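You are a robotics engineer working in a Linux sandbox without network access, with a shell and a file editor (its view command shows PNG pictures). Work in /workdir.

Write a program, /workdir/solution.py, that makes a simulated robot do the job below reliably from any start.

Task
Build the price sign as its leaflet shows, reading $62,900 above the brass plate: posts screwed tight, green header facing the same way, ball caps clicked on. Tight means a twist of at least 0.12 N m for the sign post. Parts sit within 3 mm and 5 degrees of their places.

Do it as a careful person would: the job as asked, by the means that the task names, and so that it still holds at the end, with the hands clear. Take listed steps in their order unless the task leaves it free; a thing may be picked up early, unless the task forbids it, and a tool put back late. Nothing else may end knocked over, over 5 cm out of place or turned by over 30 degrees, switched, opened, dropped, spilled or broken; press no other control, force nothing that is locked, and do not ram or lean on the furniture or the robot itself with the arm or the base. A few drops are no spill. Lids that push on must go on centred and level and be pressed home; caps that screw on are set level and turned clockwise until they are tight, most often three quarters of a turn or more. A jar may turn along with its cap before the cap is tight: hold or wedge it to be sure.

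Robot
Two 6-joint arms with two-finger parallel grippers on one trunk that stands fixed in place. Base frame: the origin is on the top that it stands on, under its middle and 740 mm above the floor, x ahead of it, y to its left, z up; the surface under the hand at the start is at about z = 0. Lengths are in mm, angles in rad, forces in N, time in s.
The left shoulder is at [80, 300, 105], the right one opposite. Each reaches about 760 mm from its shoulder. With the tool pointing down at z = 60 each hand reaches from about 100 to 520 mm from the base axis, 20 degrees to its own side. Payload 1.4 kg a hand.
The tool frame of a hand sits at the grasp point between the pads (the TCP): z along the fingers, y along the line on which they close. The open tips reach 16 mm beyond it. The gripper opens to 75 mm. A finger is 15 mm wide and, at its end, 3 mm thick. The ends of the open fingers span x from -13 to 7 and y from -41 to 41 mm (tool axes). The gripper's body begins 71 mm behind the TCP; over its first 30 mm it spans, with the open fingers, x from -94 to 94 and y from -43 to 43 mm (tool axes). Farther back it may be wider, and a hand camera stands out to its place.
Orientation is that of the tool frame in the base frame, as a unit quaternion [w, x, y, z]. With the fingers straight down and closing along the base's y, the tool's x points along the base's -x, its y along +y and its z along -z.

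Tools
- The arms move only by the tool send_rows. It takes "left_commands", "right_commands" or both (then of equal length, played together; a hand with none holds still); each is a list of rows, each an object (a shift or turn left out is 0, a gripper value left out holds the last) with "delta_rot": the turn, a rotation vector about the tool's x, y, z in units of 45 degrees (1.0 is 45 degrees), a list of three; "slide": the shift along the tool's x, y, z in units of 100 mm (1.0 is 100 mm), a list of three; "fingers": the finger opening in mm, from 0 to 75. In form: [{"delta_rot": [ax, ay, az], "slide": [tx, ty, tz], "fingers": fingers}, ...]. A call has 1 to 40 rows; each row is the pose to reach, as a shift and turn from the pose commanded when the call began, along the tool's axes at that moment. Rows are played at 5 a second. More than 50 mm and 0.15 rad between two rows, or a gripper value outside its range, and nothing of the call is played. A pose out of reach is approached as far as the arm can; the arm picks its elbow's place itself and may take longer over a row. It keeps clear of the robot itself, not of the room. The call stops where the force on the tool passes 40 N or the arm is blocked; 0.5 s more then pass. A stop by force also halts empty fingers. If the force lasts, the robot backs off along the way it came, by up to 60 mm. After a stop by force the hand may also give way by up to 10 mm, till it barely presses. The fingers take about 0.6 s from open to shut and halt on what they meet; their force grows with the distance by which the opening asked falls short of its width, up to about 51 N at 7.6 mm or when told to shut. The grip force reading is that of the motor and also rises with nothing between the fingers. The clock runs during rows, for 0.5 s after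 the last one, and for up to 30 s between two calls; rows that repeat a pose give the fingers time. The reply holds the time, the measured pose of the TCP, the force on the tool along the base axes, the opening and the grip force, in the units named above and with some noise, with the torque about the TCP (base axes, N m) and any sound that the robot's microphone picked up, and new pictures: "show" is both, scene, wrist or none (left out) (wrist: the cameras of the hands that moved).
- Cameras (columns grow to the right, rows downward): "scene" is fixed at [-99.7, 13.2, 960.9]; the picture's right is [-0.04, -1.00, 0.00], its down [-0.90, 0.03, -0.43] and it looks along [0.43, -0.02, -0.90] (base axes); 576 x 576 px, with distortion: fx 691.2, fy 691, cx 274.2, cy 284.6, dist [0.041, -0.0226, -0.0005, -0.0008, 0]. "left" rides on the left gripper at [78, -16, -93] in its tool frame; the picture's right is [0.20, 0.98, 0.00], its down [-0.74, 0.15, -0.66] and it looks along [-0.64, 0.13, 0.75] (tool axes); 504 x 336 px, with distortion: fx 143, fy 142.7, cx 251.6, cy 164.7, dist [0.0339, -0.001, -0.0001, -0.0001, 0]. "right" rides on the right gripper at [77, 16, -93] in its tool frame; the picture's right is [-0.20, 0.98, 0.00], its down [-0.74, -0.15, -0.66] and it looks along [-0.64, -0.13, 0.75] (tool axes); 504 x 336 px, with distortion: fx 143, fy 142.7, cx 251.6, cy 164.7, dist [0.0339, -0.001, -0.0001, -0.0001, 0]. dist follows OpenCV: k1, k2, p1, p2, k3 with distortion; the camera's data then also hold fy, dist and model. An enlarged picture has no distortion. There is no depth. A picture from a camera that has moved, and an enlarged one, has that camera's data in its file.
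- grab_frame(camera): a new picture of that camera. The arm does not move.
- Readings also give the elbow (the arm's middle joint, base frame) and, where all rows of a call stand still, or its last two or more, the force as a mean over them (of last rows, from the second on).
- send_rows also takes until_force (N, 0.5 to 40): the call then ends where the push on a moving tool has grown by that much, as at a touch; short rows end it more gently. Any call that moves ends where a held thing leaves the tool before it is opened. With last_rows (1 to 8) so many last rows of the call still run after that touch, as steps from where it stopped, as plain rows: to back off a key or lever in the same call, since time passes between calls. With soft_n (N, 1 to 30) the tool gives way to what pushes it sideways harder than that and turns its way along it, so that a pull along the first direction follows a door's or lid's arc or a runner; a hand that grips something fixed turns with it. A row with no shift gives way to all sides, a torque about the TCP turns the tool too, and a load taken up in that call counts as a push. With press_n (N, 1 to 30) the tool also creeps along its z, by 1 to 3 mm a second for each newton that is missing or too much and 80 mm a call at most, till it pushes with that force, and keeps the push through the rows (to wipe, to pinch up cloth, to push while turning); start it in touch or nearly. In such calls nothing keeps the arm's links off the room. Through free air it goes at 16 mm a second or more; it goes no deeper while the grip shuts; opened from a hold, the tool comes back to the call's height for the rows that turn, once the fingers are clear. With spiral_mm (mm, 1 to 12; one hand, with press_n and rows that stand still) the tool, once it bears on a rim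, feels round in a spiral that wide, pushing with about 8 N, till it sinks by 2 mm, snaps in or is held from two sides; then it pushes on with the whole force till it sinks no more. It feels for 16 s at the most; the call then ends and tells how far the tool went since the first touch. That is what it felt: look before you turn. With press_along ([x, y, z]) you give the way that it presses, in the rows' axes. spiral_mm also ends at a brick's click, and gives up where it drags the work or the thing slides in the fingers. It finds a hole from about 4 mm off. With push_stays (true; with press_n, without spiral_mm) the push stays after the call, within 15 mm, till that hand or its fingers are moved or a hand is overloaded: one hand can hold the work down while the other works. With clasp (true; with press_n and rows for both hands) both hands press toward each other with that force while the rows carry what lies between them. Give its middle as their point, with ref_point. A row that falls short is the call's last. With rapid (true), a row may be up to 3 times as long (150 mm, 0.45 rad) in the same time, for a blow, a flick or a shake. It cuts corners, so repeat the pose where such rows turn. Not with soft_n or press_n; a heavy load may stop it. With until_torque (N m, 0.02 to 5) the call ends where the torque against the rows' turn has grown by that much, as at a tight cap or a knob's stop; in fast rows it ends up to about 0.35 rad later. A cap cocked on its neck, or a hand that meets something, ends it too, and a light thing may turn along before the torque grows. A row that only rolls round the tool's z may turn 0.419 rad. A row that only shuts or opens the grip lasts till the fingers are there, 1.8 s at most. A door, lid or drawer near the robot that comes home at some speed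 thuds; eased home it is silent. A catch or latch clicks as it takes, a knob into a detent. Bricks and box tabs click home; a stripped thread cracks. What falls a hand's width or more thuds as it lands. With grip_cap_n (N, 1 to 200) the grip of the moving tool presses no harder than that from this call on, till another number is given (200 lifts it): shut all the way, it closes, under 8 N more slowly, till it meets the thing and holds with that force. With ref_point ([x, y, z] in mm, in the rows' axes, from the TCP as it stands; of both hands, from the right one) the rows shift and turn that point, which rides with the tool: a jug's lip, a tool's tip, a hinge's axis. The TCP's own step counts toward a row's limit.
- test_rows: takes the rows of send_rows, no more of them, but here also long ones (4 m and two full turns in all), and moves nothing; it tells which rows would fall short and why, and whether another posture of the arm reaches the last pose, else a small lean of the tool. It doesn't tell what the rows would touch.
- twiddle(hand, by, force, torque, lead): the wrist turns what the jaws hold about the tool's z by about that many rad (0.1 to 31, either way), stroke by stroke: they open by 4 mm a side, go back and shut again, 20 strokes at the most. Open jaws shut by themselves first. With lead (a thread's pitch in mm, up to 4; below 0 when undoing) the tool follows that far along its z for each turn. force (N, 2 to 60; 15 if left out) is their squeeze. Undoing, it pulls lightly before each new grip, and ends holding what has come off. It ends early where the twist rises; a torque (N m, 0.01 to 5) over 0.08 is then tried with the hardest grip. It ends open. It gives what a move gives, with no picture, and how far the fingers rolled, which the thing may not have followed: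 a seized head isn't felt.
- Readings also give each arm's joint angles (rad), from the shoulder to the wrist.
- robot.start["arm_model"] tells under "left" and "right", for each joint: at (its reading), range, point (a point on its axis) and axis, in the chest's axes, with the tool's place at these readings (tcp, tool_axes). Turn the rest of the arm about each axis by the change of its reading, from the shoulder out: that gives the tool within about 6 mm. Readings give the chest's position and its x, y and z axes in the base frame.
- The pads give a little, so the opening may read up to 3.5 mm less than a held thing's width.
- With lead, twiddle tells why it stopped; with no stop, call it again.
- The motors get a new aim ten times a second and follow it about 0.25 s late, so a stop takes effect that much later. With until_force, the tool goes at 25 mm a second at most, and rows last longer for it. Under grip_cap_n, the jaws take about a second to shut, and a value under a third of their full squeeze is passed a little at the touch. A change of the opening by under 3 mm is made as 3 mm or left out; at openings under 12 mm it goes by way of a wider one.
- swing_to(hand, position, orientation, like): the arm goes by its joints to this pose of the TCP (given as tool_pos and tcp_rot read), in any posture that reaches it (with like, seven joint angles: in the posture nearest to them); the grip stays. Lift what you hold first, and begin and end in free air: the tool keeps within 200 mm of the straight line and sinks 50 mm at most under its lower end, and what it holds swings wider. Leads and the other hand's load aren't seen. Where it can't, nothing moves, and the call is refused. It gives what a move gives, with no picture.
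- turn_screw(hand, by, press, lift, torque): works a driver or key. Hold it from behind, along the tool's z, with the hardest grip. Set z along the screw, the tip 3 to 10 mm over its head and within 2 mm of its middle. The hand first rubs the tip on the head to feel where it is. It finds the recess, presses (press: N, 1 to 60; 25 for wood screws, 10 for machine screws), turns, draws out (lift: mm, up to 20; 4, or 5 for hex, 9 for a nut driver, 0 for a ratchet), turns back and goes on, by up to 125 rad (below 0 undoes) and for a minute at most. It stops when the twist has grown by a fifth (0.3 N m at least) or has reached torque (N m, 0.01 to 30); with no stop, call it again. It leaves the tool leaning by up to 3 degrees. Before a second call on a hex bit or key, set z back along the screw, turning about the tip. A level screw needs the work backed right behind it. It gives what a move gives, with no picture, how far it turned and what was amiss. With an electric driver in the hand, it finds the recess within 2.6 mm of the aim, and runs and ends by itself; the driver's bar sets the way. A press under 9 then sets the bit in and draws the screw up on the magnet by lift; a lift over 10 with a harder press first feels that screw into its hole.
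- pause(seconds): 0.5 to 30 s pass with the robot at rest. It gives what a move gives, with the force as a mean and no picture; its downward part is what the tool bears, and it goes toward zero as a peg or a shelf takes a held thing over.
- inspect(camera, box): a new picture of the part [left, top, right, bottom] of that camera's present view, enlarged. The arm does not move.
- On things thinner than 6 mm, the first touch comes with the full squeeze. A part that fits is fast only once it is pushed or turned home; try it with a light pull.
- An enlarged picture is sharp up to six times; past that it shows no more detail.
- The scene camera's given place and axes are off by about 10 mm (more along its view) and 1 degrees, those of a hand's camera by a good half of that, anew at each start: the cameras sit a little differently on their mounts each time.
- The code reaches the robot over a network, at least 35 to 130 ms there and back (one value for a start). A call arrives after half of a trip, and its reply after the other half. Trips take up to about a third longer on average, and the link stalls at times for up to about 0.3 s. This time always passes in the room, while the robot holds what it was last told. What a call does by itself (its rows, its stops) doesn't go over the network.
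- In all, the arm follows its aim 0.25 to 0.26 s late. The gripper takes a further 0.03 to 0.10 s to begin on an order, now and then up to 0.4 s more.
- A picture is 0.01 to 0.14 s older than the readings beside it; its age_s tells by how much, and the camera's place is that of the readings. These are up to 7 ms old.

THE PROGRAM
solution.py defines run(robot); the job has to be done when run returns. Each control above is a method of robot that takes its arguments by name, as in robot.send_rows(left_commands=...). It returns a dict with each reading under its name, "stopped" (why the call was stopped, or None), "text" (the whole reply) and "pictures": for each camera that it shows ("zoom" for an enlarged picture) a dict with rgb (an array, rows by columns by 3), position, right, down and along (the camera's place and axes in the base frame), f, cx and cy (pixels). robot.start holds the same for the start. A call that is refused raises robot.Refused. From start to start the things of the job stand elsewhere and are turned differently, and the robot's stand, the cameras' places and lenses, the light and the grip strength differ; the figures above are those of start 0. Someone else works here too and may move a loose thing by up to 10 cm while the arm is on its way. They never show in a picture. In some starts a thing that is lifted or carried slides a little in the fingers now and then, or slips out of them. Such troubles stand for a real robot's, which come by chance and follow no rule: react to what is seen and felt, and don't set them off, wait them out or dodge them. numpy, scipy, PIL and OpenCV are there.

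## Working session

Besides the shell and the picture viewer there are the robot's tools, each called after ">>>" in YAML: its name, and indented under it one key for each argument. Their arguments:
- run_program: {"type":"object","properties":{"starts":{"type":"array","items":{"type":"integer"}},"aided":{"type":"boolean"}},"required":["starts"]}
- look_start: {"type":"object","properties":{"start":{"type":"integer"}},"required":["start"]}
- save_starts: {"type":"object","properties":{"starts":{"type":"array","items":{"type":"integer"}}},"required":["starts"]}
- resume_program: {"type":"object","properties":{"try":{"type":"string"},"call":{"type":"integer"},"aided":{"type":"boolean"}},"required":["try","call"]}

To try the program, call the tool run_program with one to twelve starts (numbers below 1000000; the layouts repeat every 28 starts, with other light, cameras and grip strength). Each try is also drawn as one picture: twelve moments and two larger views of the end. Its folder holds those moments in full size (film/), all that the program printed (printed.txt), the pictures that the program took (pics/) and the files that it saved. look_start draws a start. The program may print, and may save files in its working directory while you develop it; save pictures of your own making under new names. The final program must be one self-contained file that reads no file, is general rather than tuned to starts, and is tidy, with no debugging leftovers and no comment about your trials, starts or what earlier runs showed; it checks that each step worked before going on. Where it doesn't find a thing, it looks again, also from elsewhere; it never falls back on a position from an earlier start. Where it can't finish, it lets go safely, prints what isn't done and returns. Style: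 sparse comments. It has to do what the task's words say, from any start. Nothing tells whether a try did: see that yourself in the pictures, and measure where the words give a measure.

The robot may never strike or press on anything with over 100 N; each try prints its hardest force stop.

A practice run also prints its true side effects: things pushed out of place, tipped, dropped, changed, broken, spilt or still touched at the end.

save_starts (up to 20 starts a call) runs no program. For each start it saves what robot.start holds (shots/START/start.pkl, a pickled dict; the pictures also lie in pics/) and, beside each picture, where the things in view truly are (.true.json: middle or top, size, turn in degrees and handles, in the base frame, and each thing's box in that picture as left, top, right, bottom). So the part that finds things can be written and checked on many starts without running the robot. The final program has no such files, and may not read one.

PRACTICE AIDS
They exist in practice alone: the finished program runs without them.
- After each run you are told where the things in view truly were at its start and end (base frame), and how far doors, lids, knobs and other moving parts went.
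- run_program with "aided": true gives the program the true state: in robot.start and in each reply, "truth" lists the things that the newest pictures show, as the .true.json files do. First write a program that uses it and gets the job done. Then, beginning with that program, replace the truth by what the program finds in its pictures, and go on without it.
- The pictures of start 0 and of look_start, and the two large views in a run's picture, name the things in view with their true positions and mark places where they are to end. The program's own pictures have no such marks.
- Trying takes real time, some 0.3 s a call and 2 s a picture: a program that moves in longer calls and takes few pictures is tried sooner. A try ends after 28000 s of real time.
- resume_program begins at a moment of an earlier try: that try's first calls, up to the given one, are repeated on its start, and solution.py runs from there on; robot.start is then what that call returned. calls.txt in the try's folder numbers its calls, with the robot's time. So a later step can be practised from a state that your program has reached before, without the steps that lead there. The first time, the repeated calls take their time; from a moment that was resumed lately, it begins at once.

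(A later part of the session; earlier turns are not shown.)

>>> run_program:
  starts: [85,87,96,104,108,84,86,101]
  aided: true

```text
start 85: the program ran to its end; ended at 582 s after 378 calls; force stops 0; side effects: none; picture: runs/021_start85/film.png
truly, at the start (base frame, mm): sign plinth middle [197.0, 20.0, 19.0], turned 96.0 degrees; zero tile middle [372.0, 190.0, 38.0], turned -87.0 degrees; nine tile middle [375.0, 138.0, 38.0], turned -87.0 degrees; dollar tile middle [380.0, 34.0, 38.0], turned -87.0 degrees; two tile middle [383.0, -18.0, 38.0], turned -87.0 degrees; zero tile middle [385.0, -70.0, 38.0], turned -87.0 degrees; six tile middle [391.0, -173.0, 38.0], turned -87.0 degrees; sign header middle [452.0, 5.0, 40.0], turned -90.0 degrees; sign post middle [286.0, 195.0, 47.0], turned -65.0 degrees; sign post middle [399.0, -250.0, 47.0], turned -106.0 degrees; ball cap middle [506.0, 197.0, 12.0], turned -91.0 degrees; ball cap middle [293.0, -59.0, 12.0], turned -166.0 degrees; light bulb middle [420.0, 462.0, 38.0], turned -90.0 degrees; three tile middle [388.0, -121.0, 38.0], turned -87.0 degrees; five tile middle [377.0, 86.0, 38.0], turned -87.0 degrees; light bulb middle [420.0, 510.0, 38.0], turned -90.0 degrees
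truly, at the end (base frame, mm): sign plinth middle [197.0, 20.0, 19.0], turned 96.0 degrees; zero tile middle [330.0, 200.0, 14.0], turned -85.0 degrees; nine tile middle [197.0, 43.0, 45.0], turned 96.0 degrees; dollar tile middle [210.0, -97.0, 45.0], turned 96.0 degrees; two tile middle [200.0, -4.0, 45.0], turned 95.0 degrees; zero tile middle [385.0, -70.0, 38.0], turned -87.0 degrees; six tile middle [205.0, -50.0, 45.0], turned 96.0 degrees; sign header middle [452.0, 5.0, 40.0], turned -90.0 degrees; sign post middle [286.0, 195.0, 47.0], turned -65.0 degrees; sign post middle [399.0, -250.0, 47.0], turned -106.0 degrees; ball cap middle [506.0, 197.0, 12.0], turned -91.0 degrees; ball cap middle [293.0, -59.0, 12.0], turned -166.0 degrees; reflector middle [285.0, 485.0, 20.0], turned -90.0 degrees; light bulb middle [420.0, 558.0, 38.0], turned -90.0 degrees; light bulb middle [420.0, 510.0, 38.0], turned -90.0 degrees; light bulb middle [420.0, 462.0, 38.0], turned -90.0 degrees
Setback with 4 steps done: the left arm was stopped: stopped in row 5 (left hand): the held thing left the tool; the commanded pose is now the measured one
Setback with 4 steps done: no way was found to bring the tile to its place
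Setback with 4 steps done: no way was found to bring the tile to its place
Setback with 4 steps done: no way was found to bring the tile to its place
Setback with 4 steps done: no way was found to bring the tile to its place
Setback with 4 steps done: no way was found to bring the tile to its place
Not done: tile 5, tile 6, left post, right post, header, left cap, right cap

start 87: the program ran to its end; ended at 1352 s after 782 calls; force stops 0; side effects: none; picture: runs/021_start87/film.png
truly, at the start (base frame, mm): sign plinth middle [172.0, 11.0, 19.0], turned -68.0 degrees; zero tile middle [386.0, 108.0, 38.0], turned -89.0 degrees; nine tile middle [388.0, 56.0, 38.0], turned -89.0 degrees; dollar tile middle [390.0, -48.0, 38.0], turned -89.0 degrees; two tile middle [391.0, -100.0, 38.0], turned -89.0 degrees; zero tile middle [393.0, -152.0, 38.0], turned -89.0 degrees; six tile middle [395.0, -256.0, 38.0], turned -89.0 degrees; sign header middle [457.0, -101.0, 40.0], turned -92.0 degrees; sign post middle [307.0, 144.0, 47.0], turned -98.0 degrees; sign post middle [221.0, -407.0, 47.0], turned -61.0 degrees; ball cap middle [449.0, 239.0, 12.0], turned -60.0 degrees; ball cap middle [375.0, -409.0, 12.0], turned -160.0 degrees; light bulb middle [420.0, 362.0, 38.0], turned -90.0 degrees; three tile middle [394.0, -204.0, 38.0], turned -89.0 degrees; light bulb middle [420.0, 410.0, 38.0], turned -90.0 degrees; bulb block middle [420.0, 410.0, 9.0], turned -90.0 degrees
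truly, at the end (base frame, mm): sign plinth middle [166.0, 7.0, 19.0], turned -66.0 degrees; zero tile middle [213.0, -100.0, 45.0], turned -66.0 degrees; nine tile middle [175.0, -14.0, 45.0], turned -66.0 degrees; dollar tile middle [118.0, 114.0, 45.0], turned -67.0 degrees; two tile middle [156.0, 28.0, 45.0], turned -66.0 degrees; zero tile middle [194.0, -58.0, 45.0], turned -67.0 degrees; six tile middle [137.0, 71.0, 45.0], turned -66.0 degrees; sign header middle [166.0, 7.0, 136.0], turned -66.0 degrees; sign post middle [101.0, 156.0, 73.0], turned -91.0 degrees; sign post middle [232.0, -141.0, 73.0], turned 33.0 degrees; ball cap middle [131.0, -86.0, 12.0], turned 105.0 degrees; ball cap middle [375.0, -409.0, 12.0], turned -160.0 degrees; lamp pan middle [305.0, 610.0, 15.0], turned -90.0 degrees; reflector middle [285.0, 385.0, 20.0], turned -90.0 degrees; light bulb middle [420.0, 458.0, 38.0], turned -90.0 degrees; light bulb middle [420.0, 410.0, 38.0], turned -90.0 degrees
Setback with 9 steps done: the cap would not go into its place
Setback with 9 steps done: the right arm was stopped: stopped in row 6 (right hand): the held thing left the tool; the commanded pose is now the measured one
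Setback with 9 steps done: the cap would not go into its place
Setback with 9 steps done: no way was found to bring the cap to its place
Setback with 9 steps done: no way was found to bring the cap to its place
Setback with 9 steps done: no way was found to bring the cap to its place
Not done: left cap, right cap

start 96: the program ran to its end; ended at 1616 s after 981 calls; force stops 1, the hardest at 54 N; side effects: light bulb3 tipped; light bulb3 was pushed out of place; picture: runs/021_start96/film.png
truly, at the start (base frame, mm): sign plinth middle [203.0, -14.0, 19.0], turned 110.0 degrees; zero tile middle [397.0, 190.0, 38.0], turned -88.0 degrees; nine tile middle [399.0, 138.0, 38.0], turned -88.0 degrees; dollar tile middle [402.0, 34.0, 38.0], turned -88.0 degrees; two tile middle [403.0, -18.0, 38.0], turned -88.0 degrees; zero tile middle [404.0, -70.0, 38.0], turned -88.0 degrees; six tile middle [407.0, -174.0, 38.0], turned -88.0 degrees; sign header middle [470.0, 71.0, 40.0], turned -89.0 degrees; sign post middle [341.0, 165.0, 47.0], turned -58.0 degrees; sign post middle [445.0, -243.0, 47.0], turned -94.0 degrees; ball cap middle [119.0, 217.0, 12.0], turned -78.0 degrees; ball cap middle [258.0, -319.0, 12.0], turned 160.0 degrees; light bulb middle [420.0, 462.0, 38.0], turned -90.0 degrees; three tile middle [406.0, -122.0, 38.0], turned -88.0 degrees; five tile middle [400.0, 86.0, 38.0], turned -88.0 degrees; light bulb middle [420.0, 510.0, 38.0], turned -90.0 degrees
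truly, at the end (base frame, mm): sign plinth middle [199.0, -16.0, 19.0], turned 110.0 degrees; sign header middle [199.0, -16.0, 136.0], turned 110.0 degrees; sign post middle [144.0, 137.0, 73.0], turned -96.0 degrees; ball cap middle [115.0, 216.0, 12.0], turned -147.0 degrees; ball cap middle [253.0, -169.0, 127.0], turned 92.0 degrees; reflector middle [285.0, 485.0, 20.0], turned -90.0 degrees; light bulb middle [420.0, 510.0, 38.0], turned -90.0 degrees; bulb block middle [420.0, 510.0, 9.0], turned -90.0 degrees; light bulb middle [436.0, 491.0, 29.0], turned -25.0 degrees
Setback with 0 steps done: the left arm fell short
Setback with 8 steps done: the left arm fell short
Setback with 8 steps done: the left hand was stopped: stopped in row 2 (left hand): the force on the tool passed its limit at 54 N (the readings are from after the stop); the commanded pose is now the measured one
Setback with 9 steps done: the cap is not where it was
Setback with 9 steps done: the cap would not go into its place
Setback with 10 steps done: no way was found to bring the cap to its place
Setback with 10 steps done: no way was found to bring the cap to its place
Setback with 10 steps done: no way was found to bring the cap to its place
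Setback with 10 steps done: no way was found to bring the cap to its place
Setback with 10 steps done: no way was found to bring the cap to its place
Setback with 10 steps done: no way was found to bring the cap to its place
Not done: right cap

start 104: the program ran to its end; ended at 2228 s after 1291 calls; force stops 0; side effects: none; picture: runs/021_start104/film.png
truly, at the start (base frame, mm): sign plinth middle [176.0, -55.0, 19.0], turned -73.0 degrees; zero tile middle [374.0, 66.0, 38.0], turned -98.0 degrees; nine tile middle [367.0, 15.0, 38.0], turned -98.0 degrees; dollar tile middle [353.0, -88.0, 38.0], turned -98.0 degrees; two tile middle [346.0, -140.0, 38.0], turned -98.0 degrees; zero tile middle [339.0, -191.0, 38.0], turned -98.0 degrees; six tile middle [324.0, -294.0, 38.0], turned -98.0 degrees; sign header middle [464.0, -202.0, 40.0], turned -92.0 degrees; sign post middle [485.0, 48.0, 47.0], turned -112.0 degrees; sign post middle [244.0, -381.0, 47.0], turned -112.0 degrees; ball cap middle [467.0, 200.0, 12.0], turned 132.0 degrees; ball cap middle [147.0, -307.0, 12.0], turned 84.0 degrees; light bulb middle [420.0, 362.0, 38.0], turned -90.0 degrees; three tile middle [331.0, -243.0, 38.0], turned -98.0 degrees; light bulb middle [420.0, 410.0, 38.0], turned -90.0 degrees; bulb block middle [420.0, 410.0, 9.0], turned -90.0 degrees
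truly, at the end (base frame, mm): sign plinth middle [179.0, -61.0, 19.0], turned -73.0 degrees; zero tile middle [214.0, -173.0, 45.0], turned -73.0 degrees; nine tile middle [186.0, -83.0, 45.0], turned -73.0 degrees; dollar tile middle [143.0, 51.0, 45.0], turned -73.0 degrees; two tile middle [172.0, -39.0, 45.0], turned -73.0 degrees; zero tile middle [200.0, -128.0, 45.0], turned -73.0 degrees; six tile middle [158.0, 6.0, 45.0], turned -73.0 degrees; sign header middle [179.0, -60.0, 136.0], turned -73.0 degrees; sign post middle [131.0, 94.0, 73.0], turned -117.0 degrees; sign post middle [228.0, -215.0, 73.0], turned -138.0 degrees; ball cap middle [131.0, 94.0, 127.0], turned 157.0 degrees; ball cap middle [117.0, -175.0, 12.0], turned -71.0 degrees; lamp pan middle [305.0, 610.0, 15.0], turned -90.0 degrees; reflector middle [285.0, 385.0, 20.0], turned -90.0 degrees; light bulb middle [420.0, 458.0, 38.0], turned -90.0 degrees; light bulb middle [420.0, 410.0, 38.0], turned -90.0 degrees
Setback with 2 steps done: the tile would not go into its place
Setback with 2 steps done: the tile would not go into its place
Setback with 2 steps done: the tile would not go into its place
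Setback with 2 steps done: the tile would not go into its place
Setback with 6 steps done: the left arm was stopped: stopped in row 8 (left hand): the held thing left the tool; the commanded pose is now the measured one
Setback with 10 steps done: the right arm fell short
Setback with 10 steps done: no way was found to bring the cap to its place
Setback with 10 steps done: no way was found to bring the cap to its place
Setback with 10 steps done: no way was found to bring the cap to its place
Setback with 10 steps done: no way was found to bring the cap to its place
Setback with 10 steps done: no way was found to bring the cap to its place
Not done: right cap

start 108: the program ran to its end; ended at 547 s after 334 calls; force stops 0; side effects: none; picture: runs/021_start108/film.png
truly, at the start (base frame, mm): sign plinth middle [171.0, -84.0, 19.0], turned 86.0 degrees; zero tile middle [344.0, 73.0, 38.0], turned -91.0 degrees; nine tile middle [343.0, 21.0, 38.0], turned -91.0 degrees; dollar tile middle [341.0, -83.0, 38.0], turned -91.0 degrees; two tile middle [340.0, -135.0, 38.0], turned -91.0 degrees; zero tile middle [339.0, -187.0, 38.0], turned -91.0 degrees; six tile middle [337.0, -291.0, 38.0], turned -91.0 degrees; sign header middle [431.0, -71.0, 40.0], turned 94.0 degrees; sign post middle [457.0, 140.0, 47.0], turned -79.0 degrees; sign post middle [365.0, -378.0, 47.0], turned -64.0 degrees; ball cap middle [126.0, 137.0, 12.0], turned -44.0 degrees; ball cap middle [274.0, -180.0, 12.0], turned 147.0 degrees; light bulb middle [420.0, 362.0, 38.0], turned -90.0 degrees; three tile middle [338.0, -239.0, 38.0], turned -91.0 degrees; light bulb middle [420.0, 410.0, 38.0], turned -90.0 degrees; bulb block middle [420.0, 410.0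, 9.0], turned -90.0 degrees
truly, at the end (base frame, mm): sign plinth middle [171.0, -84.0, 19.0], turned 86.0 degrees; zero tile middle [344.0, 73.0, 38.0], turned -91.0 degrees; nine tile middle [288.0, -312.0, 12.0], turned 98.0 degrees; dollar tile middle [164.0, -202.0, 45.0], turned 86.0 degrees; two tile middle [170.0, -107.0, 45.0], turned 86.0 degrees; zero tile middle [339.0, -187.0, 38.0], turned -91.0 degrees; six tile middle [167.0, -154.0, 45.0], turned 86.0 degrees; sign header middle [431.0, -71.0, 40.0], turned 94.0 degrees; sign post middle [457.0, 140.0, 47.0], turned -79.0 degrees; sign post middle [365.0, -378.0, 47.0], turned -64.0 degrees; ball cap middle [126.0, 137.0, 12.0], turned -44.0 degrees; ball cap middle [274.0, -180.0, 12.0], turned 147.0 degrees; lamp pan middle [305.0, 610.0, 15.0], turned -90.0 degrees; reflector middle [285.0, 385.0, 20.0], turned -90.0 degrees; light bulb middle [420.0, 458.0, 38.0], turned -90.0 degrees; light bulb middle [420.0, 410.0, 38.0], turned -90.0 degrees
Setback with 3 steps done: the right arm was stopped: stopped in row 16 (right hand): the held thing left the tool; the commanded pose is now the measured one
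Setback with 3 steps done: no way was found to bring the tile to its place
Setback with 3 steps done: no way was found to bring the tile to its place
Setback with 3 steps done: no way was found to bring the tile to its place
Setback with 3 steps done: no way was found to bring the tile to its place
Setback with 3 steps done: no way was found to bring the tile to its place
Not done: tile 4, tile 5, tile 6, left post, right post, header, left cap, right cap

start 84: the program ran to its end; ended at 1277 s after 833 calls; force stops 0; side effects: none; picture: runs/021_start84/film.png
truly, at the start (base frame, mm): sign plinth middle [180.0, -64.0, 19.0], turned -79.0 degrees; zero tile middle [379.0, 169.0, 38.0], turned -88.0 degrees; nine tile middle [381.0, 118.0, 38.0], turned -88.0 degrees; dollar tile middle [385.0, 14.0, 38.0], turned -88.0 degrees; two tile middle [386.0, -38.0, 38.0], turned -88.0 degrees; zero tile middle [388.0, -90.0, 38.0], turned -88.0 degrees; six tile middle [392.0, -194.0, 38.0], turned -88.0 degrees; sign header middle [462.0, -20.0, 40.0], turned -92.0 degrees; sign post middle [236.0, 331.0, 47.0], turned -81.0 degrees; sign post middle [407.0, -281.0, 47.0], turned -67.0 degrees; ball cap middle [358.0, 333.0, 12.0], turned 159.0 degrees; ball cap middle [173.0, -299.0, 12.0], turned -178.0 degrees; three tile middle [390.0, -142.0, 38.0], turned -88.0 degrees; light bulb middle [420.0, 462.0, 38.0], turned -90.0 degrees; light bulb middle [420.0, 510.0, 38.0], turned -90.0 degrees; bulb block middle [420.0, 510.0, 9.0], turned -90.0 degrees
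truly, at the end (base frame, mm): sign plinth middle [174.0, -66.0, 19.0], turned -80.0 degrees; sign header middle [174.0, -65.0, 136.0], turned -79.0 degrees; sign post middle [203.0, -226.0, 73.0], turned 170.0 degrees; ball cap middle [145.0, 93.0, 127.0], turned 110.0 degrees; ball cap middle [203.0, -226.0, 127.0], turned 170.0 degrees; reflector middle [285.0, 485.0, 20.0], turned -90.0 degrees; light bulb middle [420.0, 510.0, 38.0], turned -90.0 degrees; light bulb middle [420.0, 462.0, 38.0], turned -90.0 degrees; bulb block middle [420.0, 510.0, 9.0], turned -90.0 degrees
Setback with 10 steps done: the left arm fell short
Setback with 10 steps done: the cap did not click
Setback with 10 steps done: the cap did not click
Setback with 10 steps done: the cap is not where it was
Setback with 10 steps done: the cap did not click
Setback with 10 steps done: the cap did not click
Not done: right cap

start 86: the program ran to its end; ended at 1151 s after 751 calls; force stops 0; side effects: none; picture: runs/021_start86/film.png
truly, at the start (base frame, mm): sign plinth middle [239.0, 18.0, 19.0], turned -98.0 degrees; zero tile middle [354.0, 169.0, 38.0], turned -89.0 degrees; nine tile middle [355.0, 117.0, 38.0], turned -89.0 degrees; dollar tile middle [357.0, 13.0, 38.0], turned -89.0 degrees; two tile middle [358.0, -39.0, 38.0], turned -89.0 degrees; zero tile middle [359.0, -91.0, 38.0], turned -89.0 degrees; six tile middle [360.0, -195.0, 38.0], turned -89.0 degrees; sign header middle [449.0, 58.0, 40.0], turned -90.0 degrees; sign post middle [223.0, 240.0, 47.0], turned -114.0 degrees; sign post middle [353.0, -306.0, 47.0], turned -65.0 degrees; ball cap middle [482.0, 341.0, 12.0], turned -4.0 degrees; ball cap middle [235.0, -221.0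, 12.0], turned -139.0 degrees; three tile middle [359.0, -143.0, 38.0], turned -89.0 degrees; light bulb middle [420.0, 462.0, 38.0], turned -90.0 degrees; light bulb middle [420.0, 510.0, 38.0], turned -90.0 degrees; bulb block middle [420.0, 510.0, 9.0], turned -90.0 degrees
truly, at the end (base frame, mm): sign plinth middle [260.0, 17.0, 19.0], turned -96.0 degrees; zero tile middle [247.0, -99.0, 45.0], turned -96.0 degrees; nine tile middle [257.0, -5.0, 45.0], turned -96.0 degrees; dollar tile middle [271.0, 135.0, 45.0], turned -96.0 degrees; two tile middle [262.0, 41.0, 45.0], turned -96.0 degrees; zero tile middle [252.0, -53.0, 45.0], turned -96.0 degrees; six tile middle [267.0, 88.0, 45.0], turned -96.0 degrees; sign header middle [259.0, 17.0, 136.0], turned -96.0 degrees; sign post middle [276.0, 179.0, 73.0], turned -140.0 degrees; sign post middle [243.0, -144.0, 73.0], turned -1.0 degrees; ball cap middle [276.0, 179.0, 127.0], turned 101.0 degrees; ball cap middle [243.0, -144.0, 127.0], turned -80.0 degrees; reflector middle [285.0, 485.0, 20.0], turned -90.0 degrees; bulb block middle [420.0, 510.0, 9.0], turned -90.0 degrees
Setback with 9 steps done: the cap is not where it was
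Setback with 10 steps done: the cap would not go into its place
The sign is built.

start 101: the program ran to its end; ended at 1012 s after 623 calls; force stops 0; side effects: none; picture: runs/021_start101/film.png
truly, at the start (base frame, mm): sign plinth middle [253.0, 124.0, 19.0], turned -99.0 degrees; zero tile middle [368.0, 207.0, 38.0], turned -92.0 degrees; nine tile middle [367.0, 155.0, 38.0], turned -92.0 degrees; dollar tile middle [364.0, 51.0, 38.0], turned -92.0 degrees; two tile middle [362.0, -1.0, 38.0], turned -92.0 degrees; zero tile middle [361.0, -53.0, 38.0], turned -92.0 degrees; six tile middle [358.0, -156.0, 38.0], turned -92.0 degrees; sign header middle [434.0, 16.0, 40.0], turned 88.0 degrees; sign post middle [354.0, 313.0, 47.0], turned -61.0 degrees; sign post middle [293.0, -185.0, 47.0], turned -92.0 degrees; ball cap middle [473.0, 310.0, 12.0], turned -165.0 degrees; ball cap middle [341.0, -270.0, 12.0], turned 17.0 degrees; light bulb middle [420.0, 462.0, 38.0], turned -90.0 degrees; five tile middle [365.0, 103.0, 38.0], turned -92.0 degrees; three tile middle [359.0, -104.0, 38.0], turned -92.0 degrees; light bulb middle [420.0, 510.0, 38.0], turned -90.0 degrees
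truly, at the end (base frame, mm): sign plinth middle [253.0, 124.0, 19.0], turned -98.0 degrees; zero tile middle [235.0, 8.0, 45.0], turned -98.0 degrees; nine tile middle [249.0, 100.0, 45.0], turned -98.0 degrees; dollar tile middle [269.0, 241.0, 45.0], turned -98.0 degrees; two tile middle [256.0, 148.0, 45.0], turned -98.0 degrees; zero tile middle [242.0, 54.0, 45.0], turned -98.0 degrees; six tile middle [263.0, 193.0, 45.0], turned -98.0 degrees; sign header middle [225.0, 708.0, 60.0], turned -116.0 degrees; sign post middle [276.0, 284.0, 73.0], turned -47.0 degrees; sign post middle [229.0, -36.0, 73.0], turned -91.0 degrees; ball cap middle [473.0, 310.0, 12.0], turned -165.0 degrees; ball cap middle [341.0, -270.0, 12.0], turned 17.0 degrees; reflector middle [285.0, 485.0, 20.0], turned -90.0 degrees; bulb block middle [420.0, 510.0, 9.0], turned -90.0 degrees
Setback with 8 steps done: row 1 steps farther than a row can; nothing moved
Setback with 8 steps done: no way was found to bring the header to its place
Setback with 8 steps done: no way was found to bring the header to its place
Setback with 8 steps done: no way was found to bring the header to its place
Setback with 8 steps done: no way was found to bring the header to its place
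Setback with 8 steps done: no way was found to bring the header to its place
Not done: header, left cap, right cap
```

View /workdir/runs/021_start85/film.png

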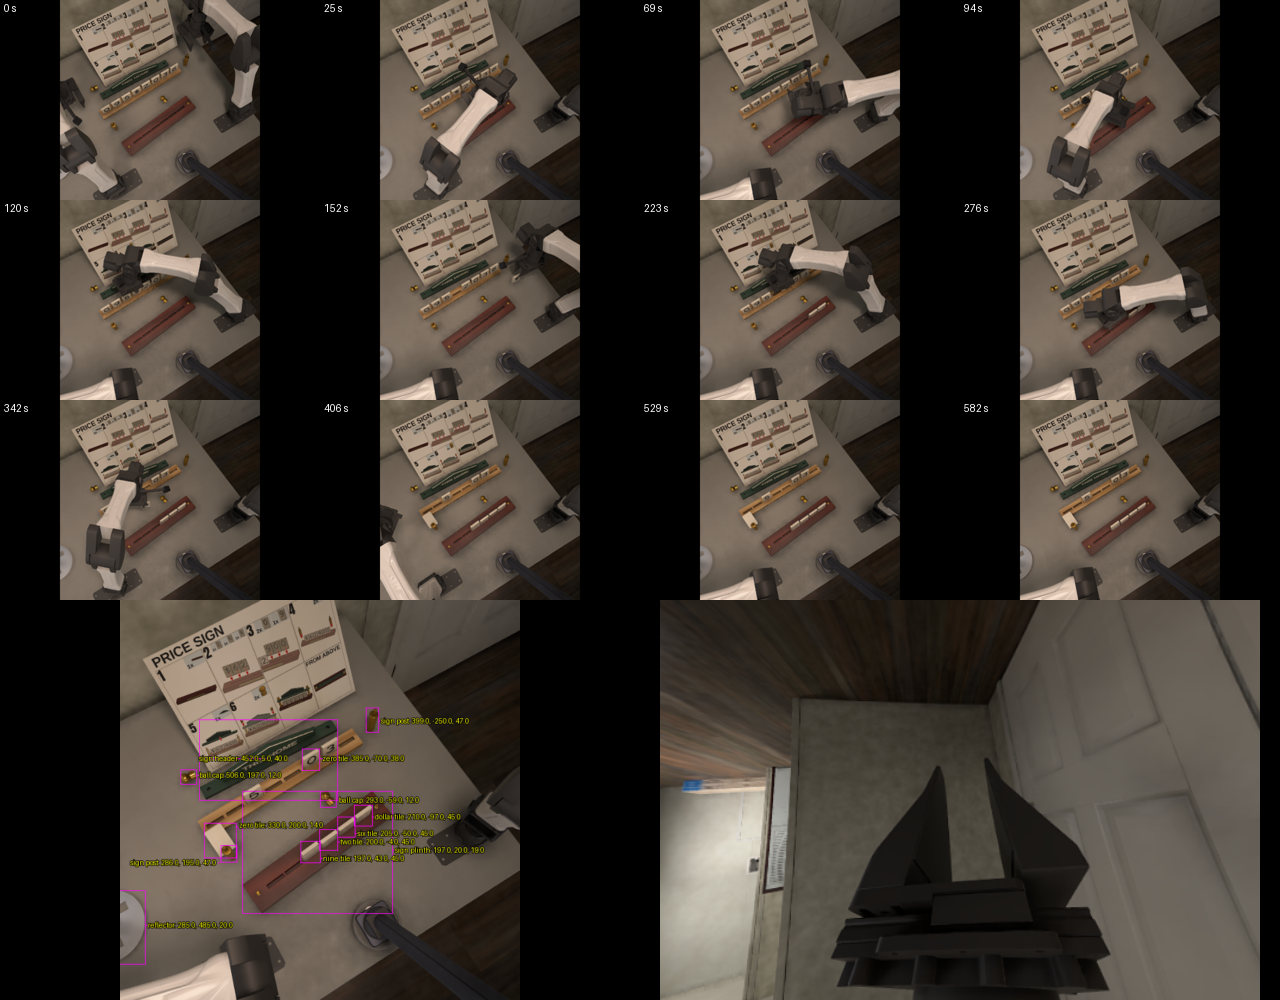

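```bash
cd /workdir && cat dev/dbg.py lg.sh dev/lib.py | head -150; ls runs/021_start85 | head -20
```

```text
import pickle, time, traceback
np.set_printoptions(precision=2, suppress=True, linewidth=200)
_LOG = []
_N = [0]


def log(*a):
    with open("log.txt", "a") as f:
        print(*a, file=f)


def snap(pictures, things, bench):
    for pic in pictures:
        im = (255 * (np.clip(pic.rgb, 0, 255) / 255) ** .7).astype('u1')[..., ::-1].copy()
        C = inv(pic.pose)
        for t in things:
            T = C @ t.pose
            for m, p, _, o in t.shape.contours(inv(T)[:3, 3], 2.):
                q = apply(T, p); q = q[q[:, 2] > 5]
                u = pic.project(q).round().astype(int)
                u = u[(u >= 0).all(1) & (u[:, 0] < im.shape[1]) & (u[:, 1] < im.shape[0])]; im[u[:, 1], u[:, 0]] = (255, 255, 0)
        cv2.putText(im, str(_N[0]), (3, 16), 0, .55, (0, 255, 255), 2)
        cv2.imwrite("s%03d.jpg" % _N[0], im, [cv2.IMWRITE_JPEG_QUALITY, 92]); log("  snap", _N[0], pic.camera.name); _N[0] += 1


class Recorder:
    def __init__(self, robot):
        self.robot, self.start, self.Refused, self.n = robot, robot.start, robot.Refused, 0
        self.file = open("rec.pkl", "wb"); pickle.dump(robot.start, self.file)

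    def __getattr__(self, name):
        def call(**kw):
            self.n += 1
            try:
                r = getattr(self.robot, name)(**kw)
            except self.robot.Refused as e:
                pickle.dump((name, kw, str(e)), self.file); log("REFUSED", name, e); raise
            pickle.dump((name, kw, r), self.file); self.file.flush()
            if name not in ("inspect", "grab_frame"):
                text = r["text"]
                extra = [l for l in text.split("\n") if not l.startswith(("left_", "right_", "clock", "chest"))]
                log("   #%d" % self.n, name, " ".join(extra)[:400])
            return r
        return call
#!/bin/bash
# lg.sh run from-pattern nlines
f=$(ls -d /workdir/runs/$1*|head -1)/log.txt
sed -E "s/(right|left) joints allow[^]]*\]//g; s/; the commanded pose (now lies|is now)[^0-9]*//; s/stopped in row ([0-9]+) \((left|right) hand\): /STOP\1 /; s/the force on the tool changed by as much as was asked/force/; s/'press_along': \[[^]]*\]//" $f | grep -vE "^   #[0-9]+ send_rows *$|  route|  snap" | awk -v pat="$2" -v k=${4:-1} '$0~pat{c++} c>=k' | head -${3:-60} | cut -c1-220
import pickle,json,sys,glob,time
for f in sorted(glob.glob('/workdir/src/[a-y]_*.py')): exec(compile(open(f).read(),f,'exec'))
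np.set_printoptions(precision=2,suppress=True,linewidth=170)
VERBOSE=False
def log(*a):
    if VERBOSE: print(*a)
def snap(*a,**k): pass
def draw(pic,things,scale=1,gamma=.7):
    im=(255*(np.clip(pic.rgb,0,255)/255)**gamma).astype('u1')[...,::-1].copy()
    im=cv2.resize(im,None,fx=scale,fy=scale,interpolation=cv2.INTER_CUBIC)
    C=inv(pic.pose)
    for t in things:
        T=C@t.pose
        for m,p,_,o in t.shape.contours(inv(T)[:3,3],1.5):
            q=apply(T,p);q=q[q[:,2]>5]
            u=((pic.project(q)+.5)*scale-.5).round().astype(int)
            u=u[(u>=0).all(1)&(u[:,0]<im.shape[1])&(u[:,1]<im.shape[0])];im[u[:,1],u[:,0]]=(255,255,0)
    return im
def grid(ims,cols,path='/workdir/v/a.png'):
    h=max(i.shape[0] for i in ims);w=max(i.shape[1] for i in ims);rows=-(-len(ims)//cols)
    W=np.zeros((h*rows,w*min(cols,len(ims)),3),'u1')
    for k,i in enumerate(ims): W[k//cols*h:k//cols*h+i.shape[0],k%cols*w:k%cols*w+i.shape[1]]=i
    cv2.imwrite(path,W)
def truth(s):
    out=[]
    for c in ('scene','left','right'):
        for t in json.load(open(f'/workdir/shots/{s}/pics/000_{c}.true.json'))['things']:
            if not any(t['name']==o['name'] and t['centre']==o['centre'] for o in out): out.append(t)
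    return out
def records(run):
    f=open(glob.glob(f'/workdir/runs/{run.rstrip("/")}{"" if run.endswith("/") else "*"}/rec.pkl')[0],'rb');st=pickle.load(f);out=[]
    while True:
        try: out.append(pickle.load(f))
        except EOFError: return st,out
def readpose(r,side): return pose(Rotation.from_quat(np.roll(r[side+'_tcp_rot'],-1)).as_matrix(),r[side+'_tool_pos'])
calls.txt
film
film.png
log.txt
pics
printed.txt
rec.pkl
s000.jpg
s001.jpg
s002.jpg
s003.jpg
s004.jpg
s005.jpg
s006.jpg
s007.jpg
s008.jpg
s009.jpg
s010.jpg
s011.jpg
s012.jpg
```

```bash
cd /workdir && for s in 85 108 104 87; do echo == $s; grep -n -B4 -A2 "left the tool" runs/021_start$s/log.txt | grep -v "snap\|   #" | cut -c1-230 | head -24; done
```

```text
== 85
770- []
771-PUT tile left [190.7  88.6  12.5]
772-  route 4 5 lack 0 ends [15.3 13.9]
774:  left 19 rows {} at [373.4 182.6 208. ] F [ 1.   0.5 -1.4] M [-0.01 -0.04  0.02] gap 0.0 stopped in row 5 (left hand): the held thing left the tool; the commanded pose is now the measured one 379.0
775:TROUBLE the left arm was stopped: stopped in row 5 (left hand): the held thing left the tool; the commanded pose is now the measured one
776-DROPPED tile
777-  route 4 5 lack 0 ends [68.8 79. ]
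== 108
571- []
572-PUT tile right [166.4 -61.   12.5]
573-  route 5 137 lack 0 ends [17.4 16. ]
575:  right 16 rows {} at [ 255.7 -242.6  177.1] F [-0.7 -0.8 -1.5] M [ 0.05 -0.01  0.  ] gap 0.0 stopped in row 16 (right hand): the held thing left the tool; the commanded pose is now the measured one 266.7
576:TROUBLE the right arm was stopped: stopped in row 16 (right hand): the held thing left the tool; the commanded pose is now the measured one
577-DROPPED tile
578-  route 4 5 lack 0 ends [42.3 44.2]
== 104
2820- []
2821-PUT post left [121.5 103.4  26.8]
2822-  route 5 337 lack 0 ends [12.  16.1]
2824:  left 16 rows {'show': 'wrist'} at [147.9 234.2 164.1] F [0.8 0.6 1.2] M [-0.04  0.   -0.03] gap 0.0 stopped in row 8 (left hand): the held thing left the tool; the commanded pose is now the measured one 1310.5
2825:TROUBLE the left arm was stopped: stopped in row 8 (left hand): the held thing left the tool; the commanded pose is now the measured one
2826-DROPPED post
2827-  route 4 5 lack 0 ends [43.6 83.4]
== 87
1771- []
1772-PUT cap right [ 99.6 156.3 107.8]
1773-  route 4 5 lack 0 ends [13.2 15.4]
1775:  right 20 rows {} at [ 294.1 -298.2  178.5] F [ 2.5 -0.4  0.6] M [-0.04  0.06 -0.01] gap 0.0 stopped in row 6 (right hand): the held thing left the tool; the commanded pose is now the measured one 912.6
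1776:TROUBLE the right arm was stopped: stopped in row 6 (right hand): the held thing left the tool; the commanded pose is now the measured one
1777-DROPPED cap
1778-  route 4 5 lack 0 ends [92.4 75.1]
```

```bash
cd /workdir && grep -n -B14 -A40 "REFUSED" runs/021_start101/log.txt | grep -v "snap" | cut -c1-220 | head -70; tail -30 runs/021_start101/log.txt | cut -c1-220
```

```text
1704-  saw {'header': 0.49}
1705-  RETRIED header [0.58, 0.66, 0.65, 0.65, 0.66, 0.55, 0.67, 0.63, 0.73, 0.49]
1706-  saw {'plinth': 0.54}
1707-  saw {'plinth': 0.53}
1708-  saw {'plinth': 0.49}
1709-  saw {'plinth': 0.53}
1710-  RETRIED plinth [0.54, 0.53, 0.49, 0.53]
1712-   #538 send_rows left joints allow a turn about the tool's z of: [3.84, -0.524] stopped in row 2 (left hand): the force on the tool changed by as much as was asked; the commanded pose now lies on the row's line, as
1713-  left 16 rows {'until_force': 6} at [256.3 141.8 192. ] F [-2.7  0.1  0.1] M [ 0.51 -0.1   0.06] gap 7.5 stopped in row 2 (left hand): the force on the tool changed by as much as was asked; the commanded pose now l
1714-  left [ 0.74 35.15 28.37 -3.75] [-25.2   5.  -24. ]
1715-   #539 send_rows left joints allow a turn about the tool's z of: [3.665, -0.524]
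1716-  left 8 rows {} at [257.2 144.  191.7] F [ 0.  -2.  20.2] M [ 3.05 -0.46  0.02] gap 7.5 None 750.7
1717-  left [ 1.92 36.36 27.89 -3.13] [-25.8   3.8 -25.4]
1718:REFUSED send_rows row 1 steps farther than a row can; nothing moved
1719-TROUBLE row 1 steps farther than a row can; nothing moved
1720-  route 5 336 lack 0.4 ends [ -4.7 -22.1]
1721-   #541 send_rows left hand out of reach, approached as far as the arm can: row 16 (row 16: joint 4 at its end (1 is at the shoulder); short by 10.0 mm and 0.035 rad) left joints allow a turn about the tool's z of: 
1722-  left 18 rows {} at [290.7 176.9 351.8] F [-1.5  0.9 -4.1] M [-0.04 -0.02  0.01] gap 7.5 None 759.5
1723-   #542 send_rows left joints allow a turn about the tool's z of: [2.094, -2.269]
1724-  left 17 rows {} at [155.2 550.7 260.2] F [-0.2  2.3  1.4] M [-0.06  0.04 -0.04] gap 7.5 None 763.5
1725-slid plinth [0.2 1.4 0. ]
1726-  saw {'plinth': 0.93}
1728-slid rack [0. 0. 0.]
1729-  saw {'rack': 0.9}
1731-  saw {'cap': 0.91}
1733-  saw {'cap': 0.96}
1736-   #548 test_rows every row is in reach
1737-  route 4 5 lack 0 ends [78.6 67. ]
1738-   #549 send_rows right joints allow a turn about the tool's z of: [1.571, -2.618]
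1739-  right 14 rows {} at [ 390.4 -244.   240.5] F [-1.7 -1.1 -2.3] M [ 0.01 -0.03  0.04] gap 41.8 None 768.1
1740-   #550 send_rows right joints allow a turn about the tool's z of: [1.222, -2.967]
1741-  right 13 rows {'show': 'wrist'} at [216.3  64.8 194.9] F [-2.3 -3.2 -2.6] M [ 0.05 -0.04  0.02] gap 41.8 None 771.3
1742-  saw {'plinth': 0.6, 'rack': 0.91, 'post': 0.92, 'cap': 0.87}
1744-   #551 test_rows every row is in reach
1745-  route 4 5 lack 0 ends [66.2 69. ]
1746-   #552 send_rows right joints allow a turn about the tool's z of: [1.222, -2.967]
1747-  right 4 rows {'show': 'wrist'} at [255.  -14.1 209.2] F [-0.3  1.1 -1.3] M [ 0.02 -0.03 -0.01] gap 41.8 None 773.1
1748-  saw {'plinth': 0.99, 'rack': 0.93, 'post': 0.92, 'cap': 0.6}
1750-   #553 test_rows every row is in reach
1751-  route 4 5 lack 0 ends [68.4 61.2]
1752-   #554 send_rows right joints allow a turn about the tool's z of: [2.793, -1.396]
1753-  right 15 rows {} at [259.1   3.5 207.7] F [0.9 2.1 1.4] M [-0.02  0.05 -0.01] gap 41.8 None 777.3
1754-   #555 send_rows right joints allow a turn about the tool's z of: [1.222, 0.0]
1755-  right 15 rows {'show': 'wrist'} at [255.4  92.7 159.5] F [2.2 3.4 0.9] M [-0.03  0.   -0.04] gap 41.8 None 780.9
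1756-  saw {'plinth': 0.57, 'rack': 0.69, 'post': 0.81}
1758-   #556 test_rows every row is in reach
  right 6 rows {'show': 'wrist'} at [283.6 -44.  224.6] F [-0.6  2.5  2.4] M [ 0.04  0.03 -0.01] gap 41.8 None 961.3
  saw {'plinth': 0.58, 'rack': 0.83, 'post': 0.68, 'cap': 0.6}
  snap 222 right
SIGNS ['0', '9', '5', '$', '2', '0', '3', '6'] heading
STEP header
TROUBLE no way was found to bring the header to its place
   #617 send_rows left joints allow a turn about the tool's z of: [2.094, -2.269] stopped in row 18 (left hand): the force on the tool changed by as much as was asked; the commanded pose now lies on the row's line, as fa
  left 20 rows {'until_force': 6} at [154.2 552.2 196. ] F [-0.8 -1.6 -1.9] M [ 0.04 -0.02  0.  ] gap 7.5 stopped in row 18 (left hand): the force on the tool changed by as much as was asked; the commanded pose now lies 
   #618 send_rows left joints allow a turn about the tool's z of: [2.094, -2.269]
  left 3 rows {} at [154.1 552.2 196. ] F [ 0.1 -0.1 -1.3] M [-0.01 -0.01 -0.01] gap 29.6 None 996.7
   #619 send_rows left joints allow a turn about the tool's z of: [2.094, -2.094]
  left 17 rows {} at [154.8 554.2 390.1] F [-0.7 -1.2 -1.9] M [ 0.04  0.01 -0.03] gap 29.6 None 1000.7
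  saw {'header': 0.15}
  snap 223 left
  saw {}
  snap 224 left
  saw {'header': 0.15}
  saw {'header': 0.12}
  saw {'header': 0.12}
  saw {'header': 0.14}
  RETRIED header [0.15, 0.12, 0.12, 0.14]
  snap 225 left
  route 4 5 lack 0 ends [ 20.9 -12.8]
   #621 send_rows left joints allow a turn about the tool's z of: [2.094, -2.269]
  left 5 rows {} at [151.7 553.1 262.1] F [0.4 2.2 1.5] M [-0.08  0.06 -0.02] gap 29.6 None 1002.7
  route 4 5 lack 0 ends [65.4 83.4]
   #622 send_rows right joints allow a turn about the tool's z of: [3.142, -1.047]
  right 20 rows {} at [ 339.6 -395.6  245.2] F [0.9 0.1 0.4] M [-0.08 -0.04  0.  ] gap 41.8 None 1007.3
   #623 send_rows right joints allow a turn about the tool's z of: [2.269, -2.094]
  right 19 rows {} at [ 142.9 -557.2  267. ] F [ 1.5 -0.3  1.2] M [ 0.03  0.06 -0.02] gap 41.8 None 1011.6
```

```bash
cd /workdir && awk '/STEP header/{c++} c==1' runs/021_start101/log.txt | grep -v "   #" | grep -v "saw {'header': [0-9.]*}$\|saw {'plinth': [0-9.]*}$" | cut -c1-200 | head -60
```

```text
STEP header
  route 4 5 lack 0 ends [13. 79.]
  right 16 rows {} at [ 345.2 -362.3  237.7] F [1.7 0.5 0.9] M [-0.04  0.05  0.02] gap 41.8 None 579.4
  right 15 rows {} at [ 144.4 -554.9  264.1] F [ 0.8 -0.8  2.7] M [ 0.03  0.05 -0.01] gap 41.8 None 582.9
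 []
PICK header heading left 8 [436.5  13.4   0. ]
  route 4 5 lack 0 ends [80.  14.6]
  left 16 rows {} at [443.7 366.2 248.7] F [-3.1 -0.9 -2.8] M [-0.01 -0.02 -0.01] gap 29.9 None 586.8
  left 15 rows {'show': 'wrist'} at [433.6  13.7 109.6] F [ 0.4 -0.2  1. ] M [0.02 0.   0.01] gap 29.9 None 590.4
  saw {'header': 0.95, 'plinth': 0.72, 'rack': 0.73, 'post': 0.88}
  snap 132 left
  left 1 rows {} at [436.8  12.4 107.2] F [ 2.  -1.2  1.6] M [ 0.01  0.04 -0.03] gap 29.9 None 591.4
  err [ 0.35 -0.81 -0.77] [ 0.2  -0.04  0.14]
  saw {'header': 0.87, 'rack': 0.68}
  snap 133 left
  left 7 rows {'until_force': 15} at [436.9  11.6  57.5] F [-4.7  2.  -1.8] M [-0.02 -0.08  0.05] gap 29.9 None 594.1
  err [ 0.46 -1.44 -0.48] [-0.11 -0.11  0.23]
  saw {'header': 0.85, 'rack': 0.96}
  snap 134 left
  left 1 rows {} at [435.2  13.7  55.3] F [ 1.9 -1.1 -0.3] M [ 0.    0.01 -0.01] gap 29.9 None 595.0
  err [-1.2   0.64 -2.69] [ 0.16  0.22 -0.11]
  left 3 rows {'grip_cap_n': 200} at [436.5  13.5  58.2] F [-3.   2.4 -1.1] M [ 0.12 -0.01  0.  ] gap 7.5 None 596.4
  left 3 rows {} at [435.7  13.6  73. ] F [ 0.8  0.2 -1.7] M [ 0.03 -0.01  0.  ] gap 7.5 None 597.5
  err [-0.79  0.04 -1.28] [ 0.08  0.24 -0.01]
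 []
PUT header left [120.  30.   0.]
  route 4 5 lack 0 ends [13.9 16. ]
  left 24 rows {'show': 'wrist'} at [120.5  31.   75.2] F [ 0.4 -1.1  0. ] M [0.04 0.01 0.04] gap 7.5 None 604.0
  saw {'header': 0.83, 'plinth': 0.98, 'rack': 0.9, 'post': 1.0, 'cap': 0.9}
  snap 135 left
  left 1 rows {} at [119.   30.4  73.8] F [-0.7  0.6 -0.5] M [ 0.02 -0.04  0.02] gap 7.5 None 605.1
  err [-1.09 -0.15 -0.57] [-0.2   0.04 -0.15]
  saw {'header': 0.82, 'plinth': 0.86, 'rack': 0.95, 'post': 0.92}
  snap 136 left
  left 2 rows {} at [119.6  30.7  65.5] F [ 0.3 -1.4  0.4] M [0.   0.01 0.02] gap 7.5 None 606.3
  err [-0.57  0.19 -0.9 ] [-0.14 -0.19  0.01]
  saw {'header': 0.82, 'plinth': 0.84, 'rack': 0.57, 'post': 0.89}
  snap 137 left
  left 2 rows {} at [119.3  31.1  61.8] F [ 0.   0.5 -0.2] M [-0.01 -0.02  0.01] gap 7.5 None 607.7
  err [-0.8   0.63 -0.06] [-0.05 -0.11  0.01]
  saw {'header': 0.82, 'plinth': 0.83, 'rack': 0.5, 'post': 0.91}
  snap 138 left
  left 3 rows {'until_force': 6} at [119.6  30.4  59.1] F [-1.1  2.6 -0.6] M [-0.12 -0.02 -0.04] gap 7.5 stopped in row 3 (left hand): the force on the tool changed by as much as was asked; the comman
  left [-0.5  -0.23  0.67 -0.16] [-0.2 -0.5  0. ]
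  left 2 rows {'until_force': 8} at [119.6  30.2  59. ] F [-0.4  1.2  0.5] M [-0.02  0.02 -0.01] gap 7.5 stopped in row 2 (left hand): the force on the tool changed by as much as was asked; the comman
  left [-0.41 -0.5   0.56 -0.15] [-0.5 -0.4  0.1]
  saw {'header': 0.83, 'plinth': 0.77, 'rack': 0.57, 'post': 0.93}
  snap 139 left
  rel [ 0.31 -0.41  0.66 -0.    0.   -0.  ]
  left [ 0.41  0.31  0.66 -0.01] [ 0.3  0.4 -0.1]
  left 3 rows {} at [119.6  30.2  59.1] F [-0.1 -0.1  0.4] M [0.02 0.02 0.01] gap 29.6 None 611.9
  left 5 rows {} at [119.9  29.5 106.1] F [ 0.9 -0.3 -1.9] M [-0.03  0.01 -0.01] gap 29.6 None 613.5
  saw {'header': 0.77, 'plinth': 0.98, 'rack': 0.96, 'post': 0.94}
  snap 140 left
 []
PICK header heading left 9 [120.   29.9   0. ]
  route 4 5 lack 0 ends [10.1 11.6]
  left 4 rows {'show': 'wrist'} at [119.6  30.3 108.8] F [ 0.   2.7 -1.1] M [-0.03  0.03  0.02] gap 29.6 None 615.3
  saw {'header': 0.58, 'plinth': 0.95, 'rack': 0.91, 'post': 0.98}
  snap 141 left
```

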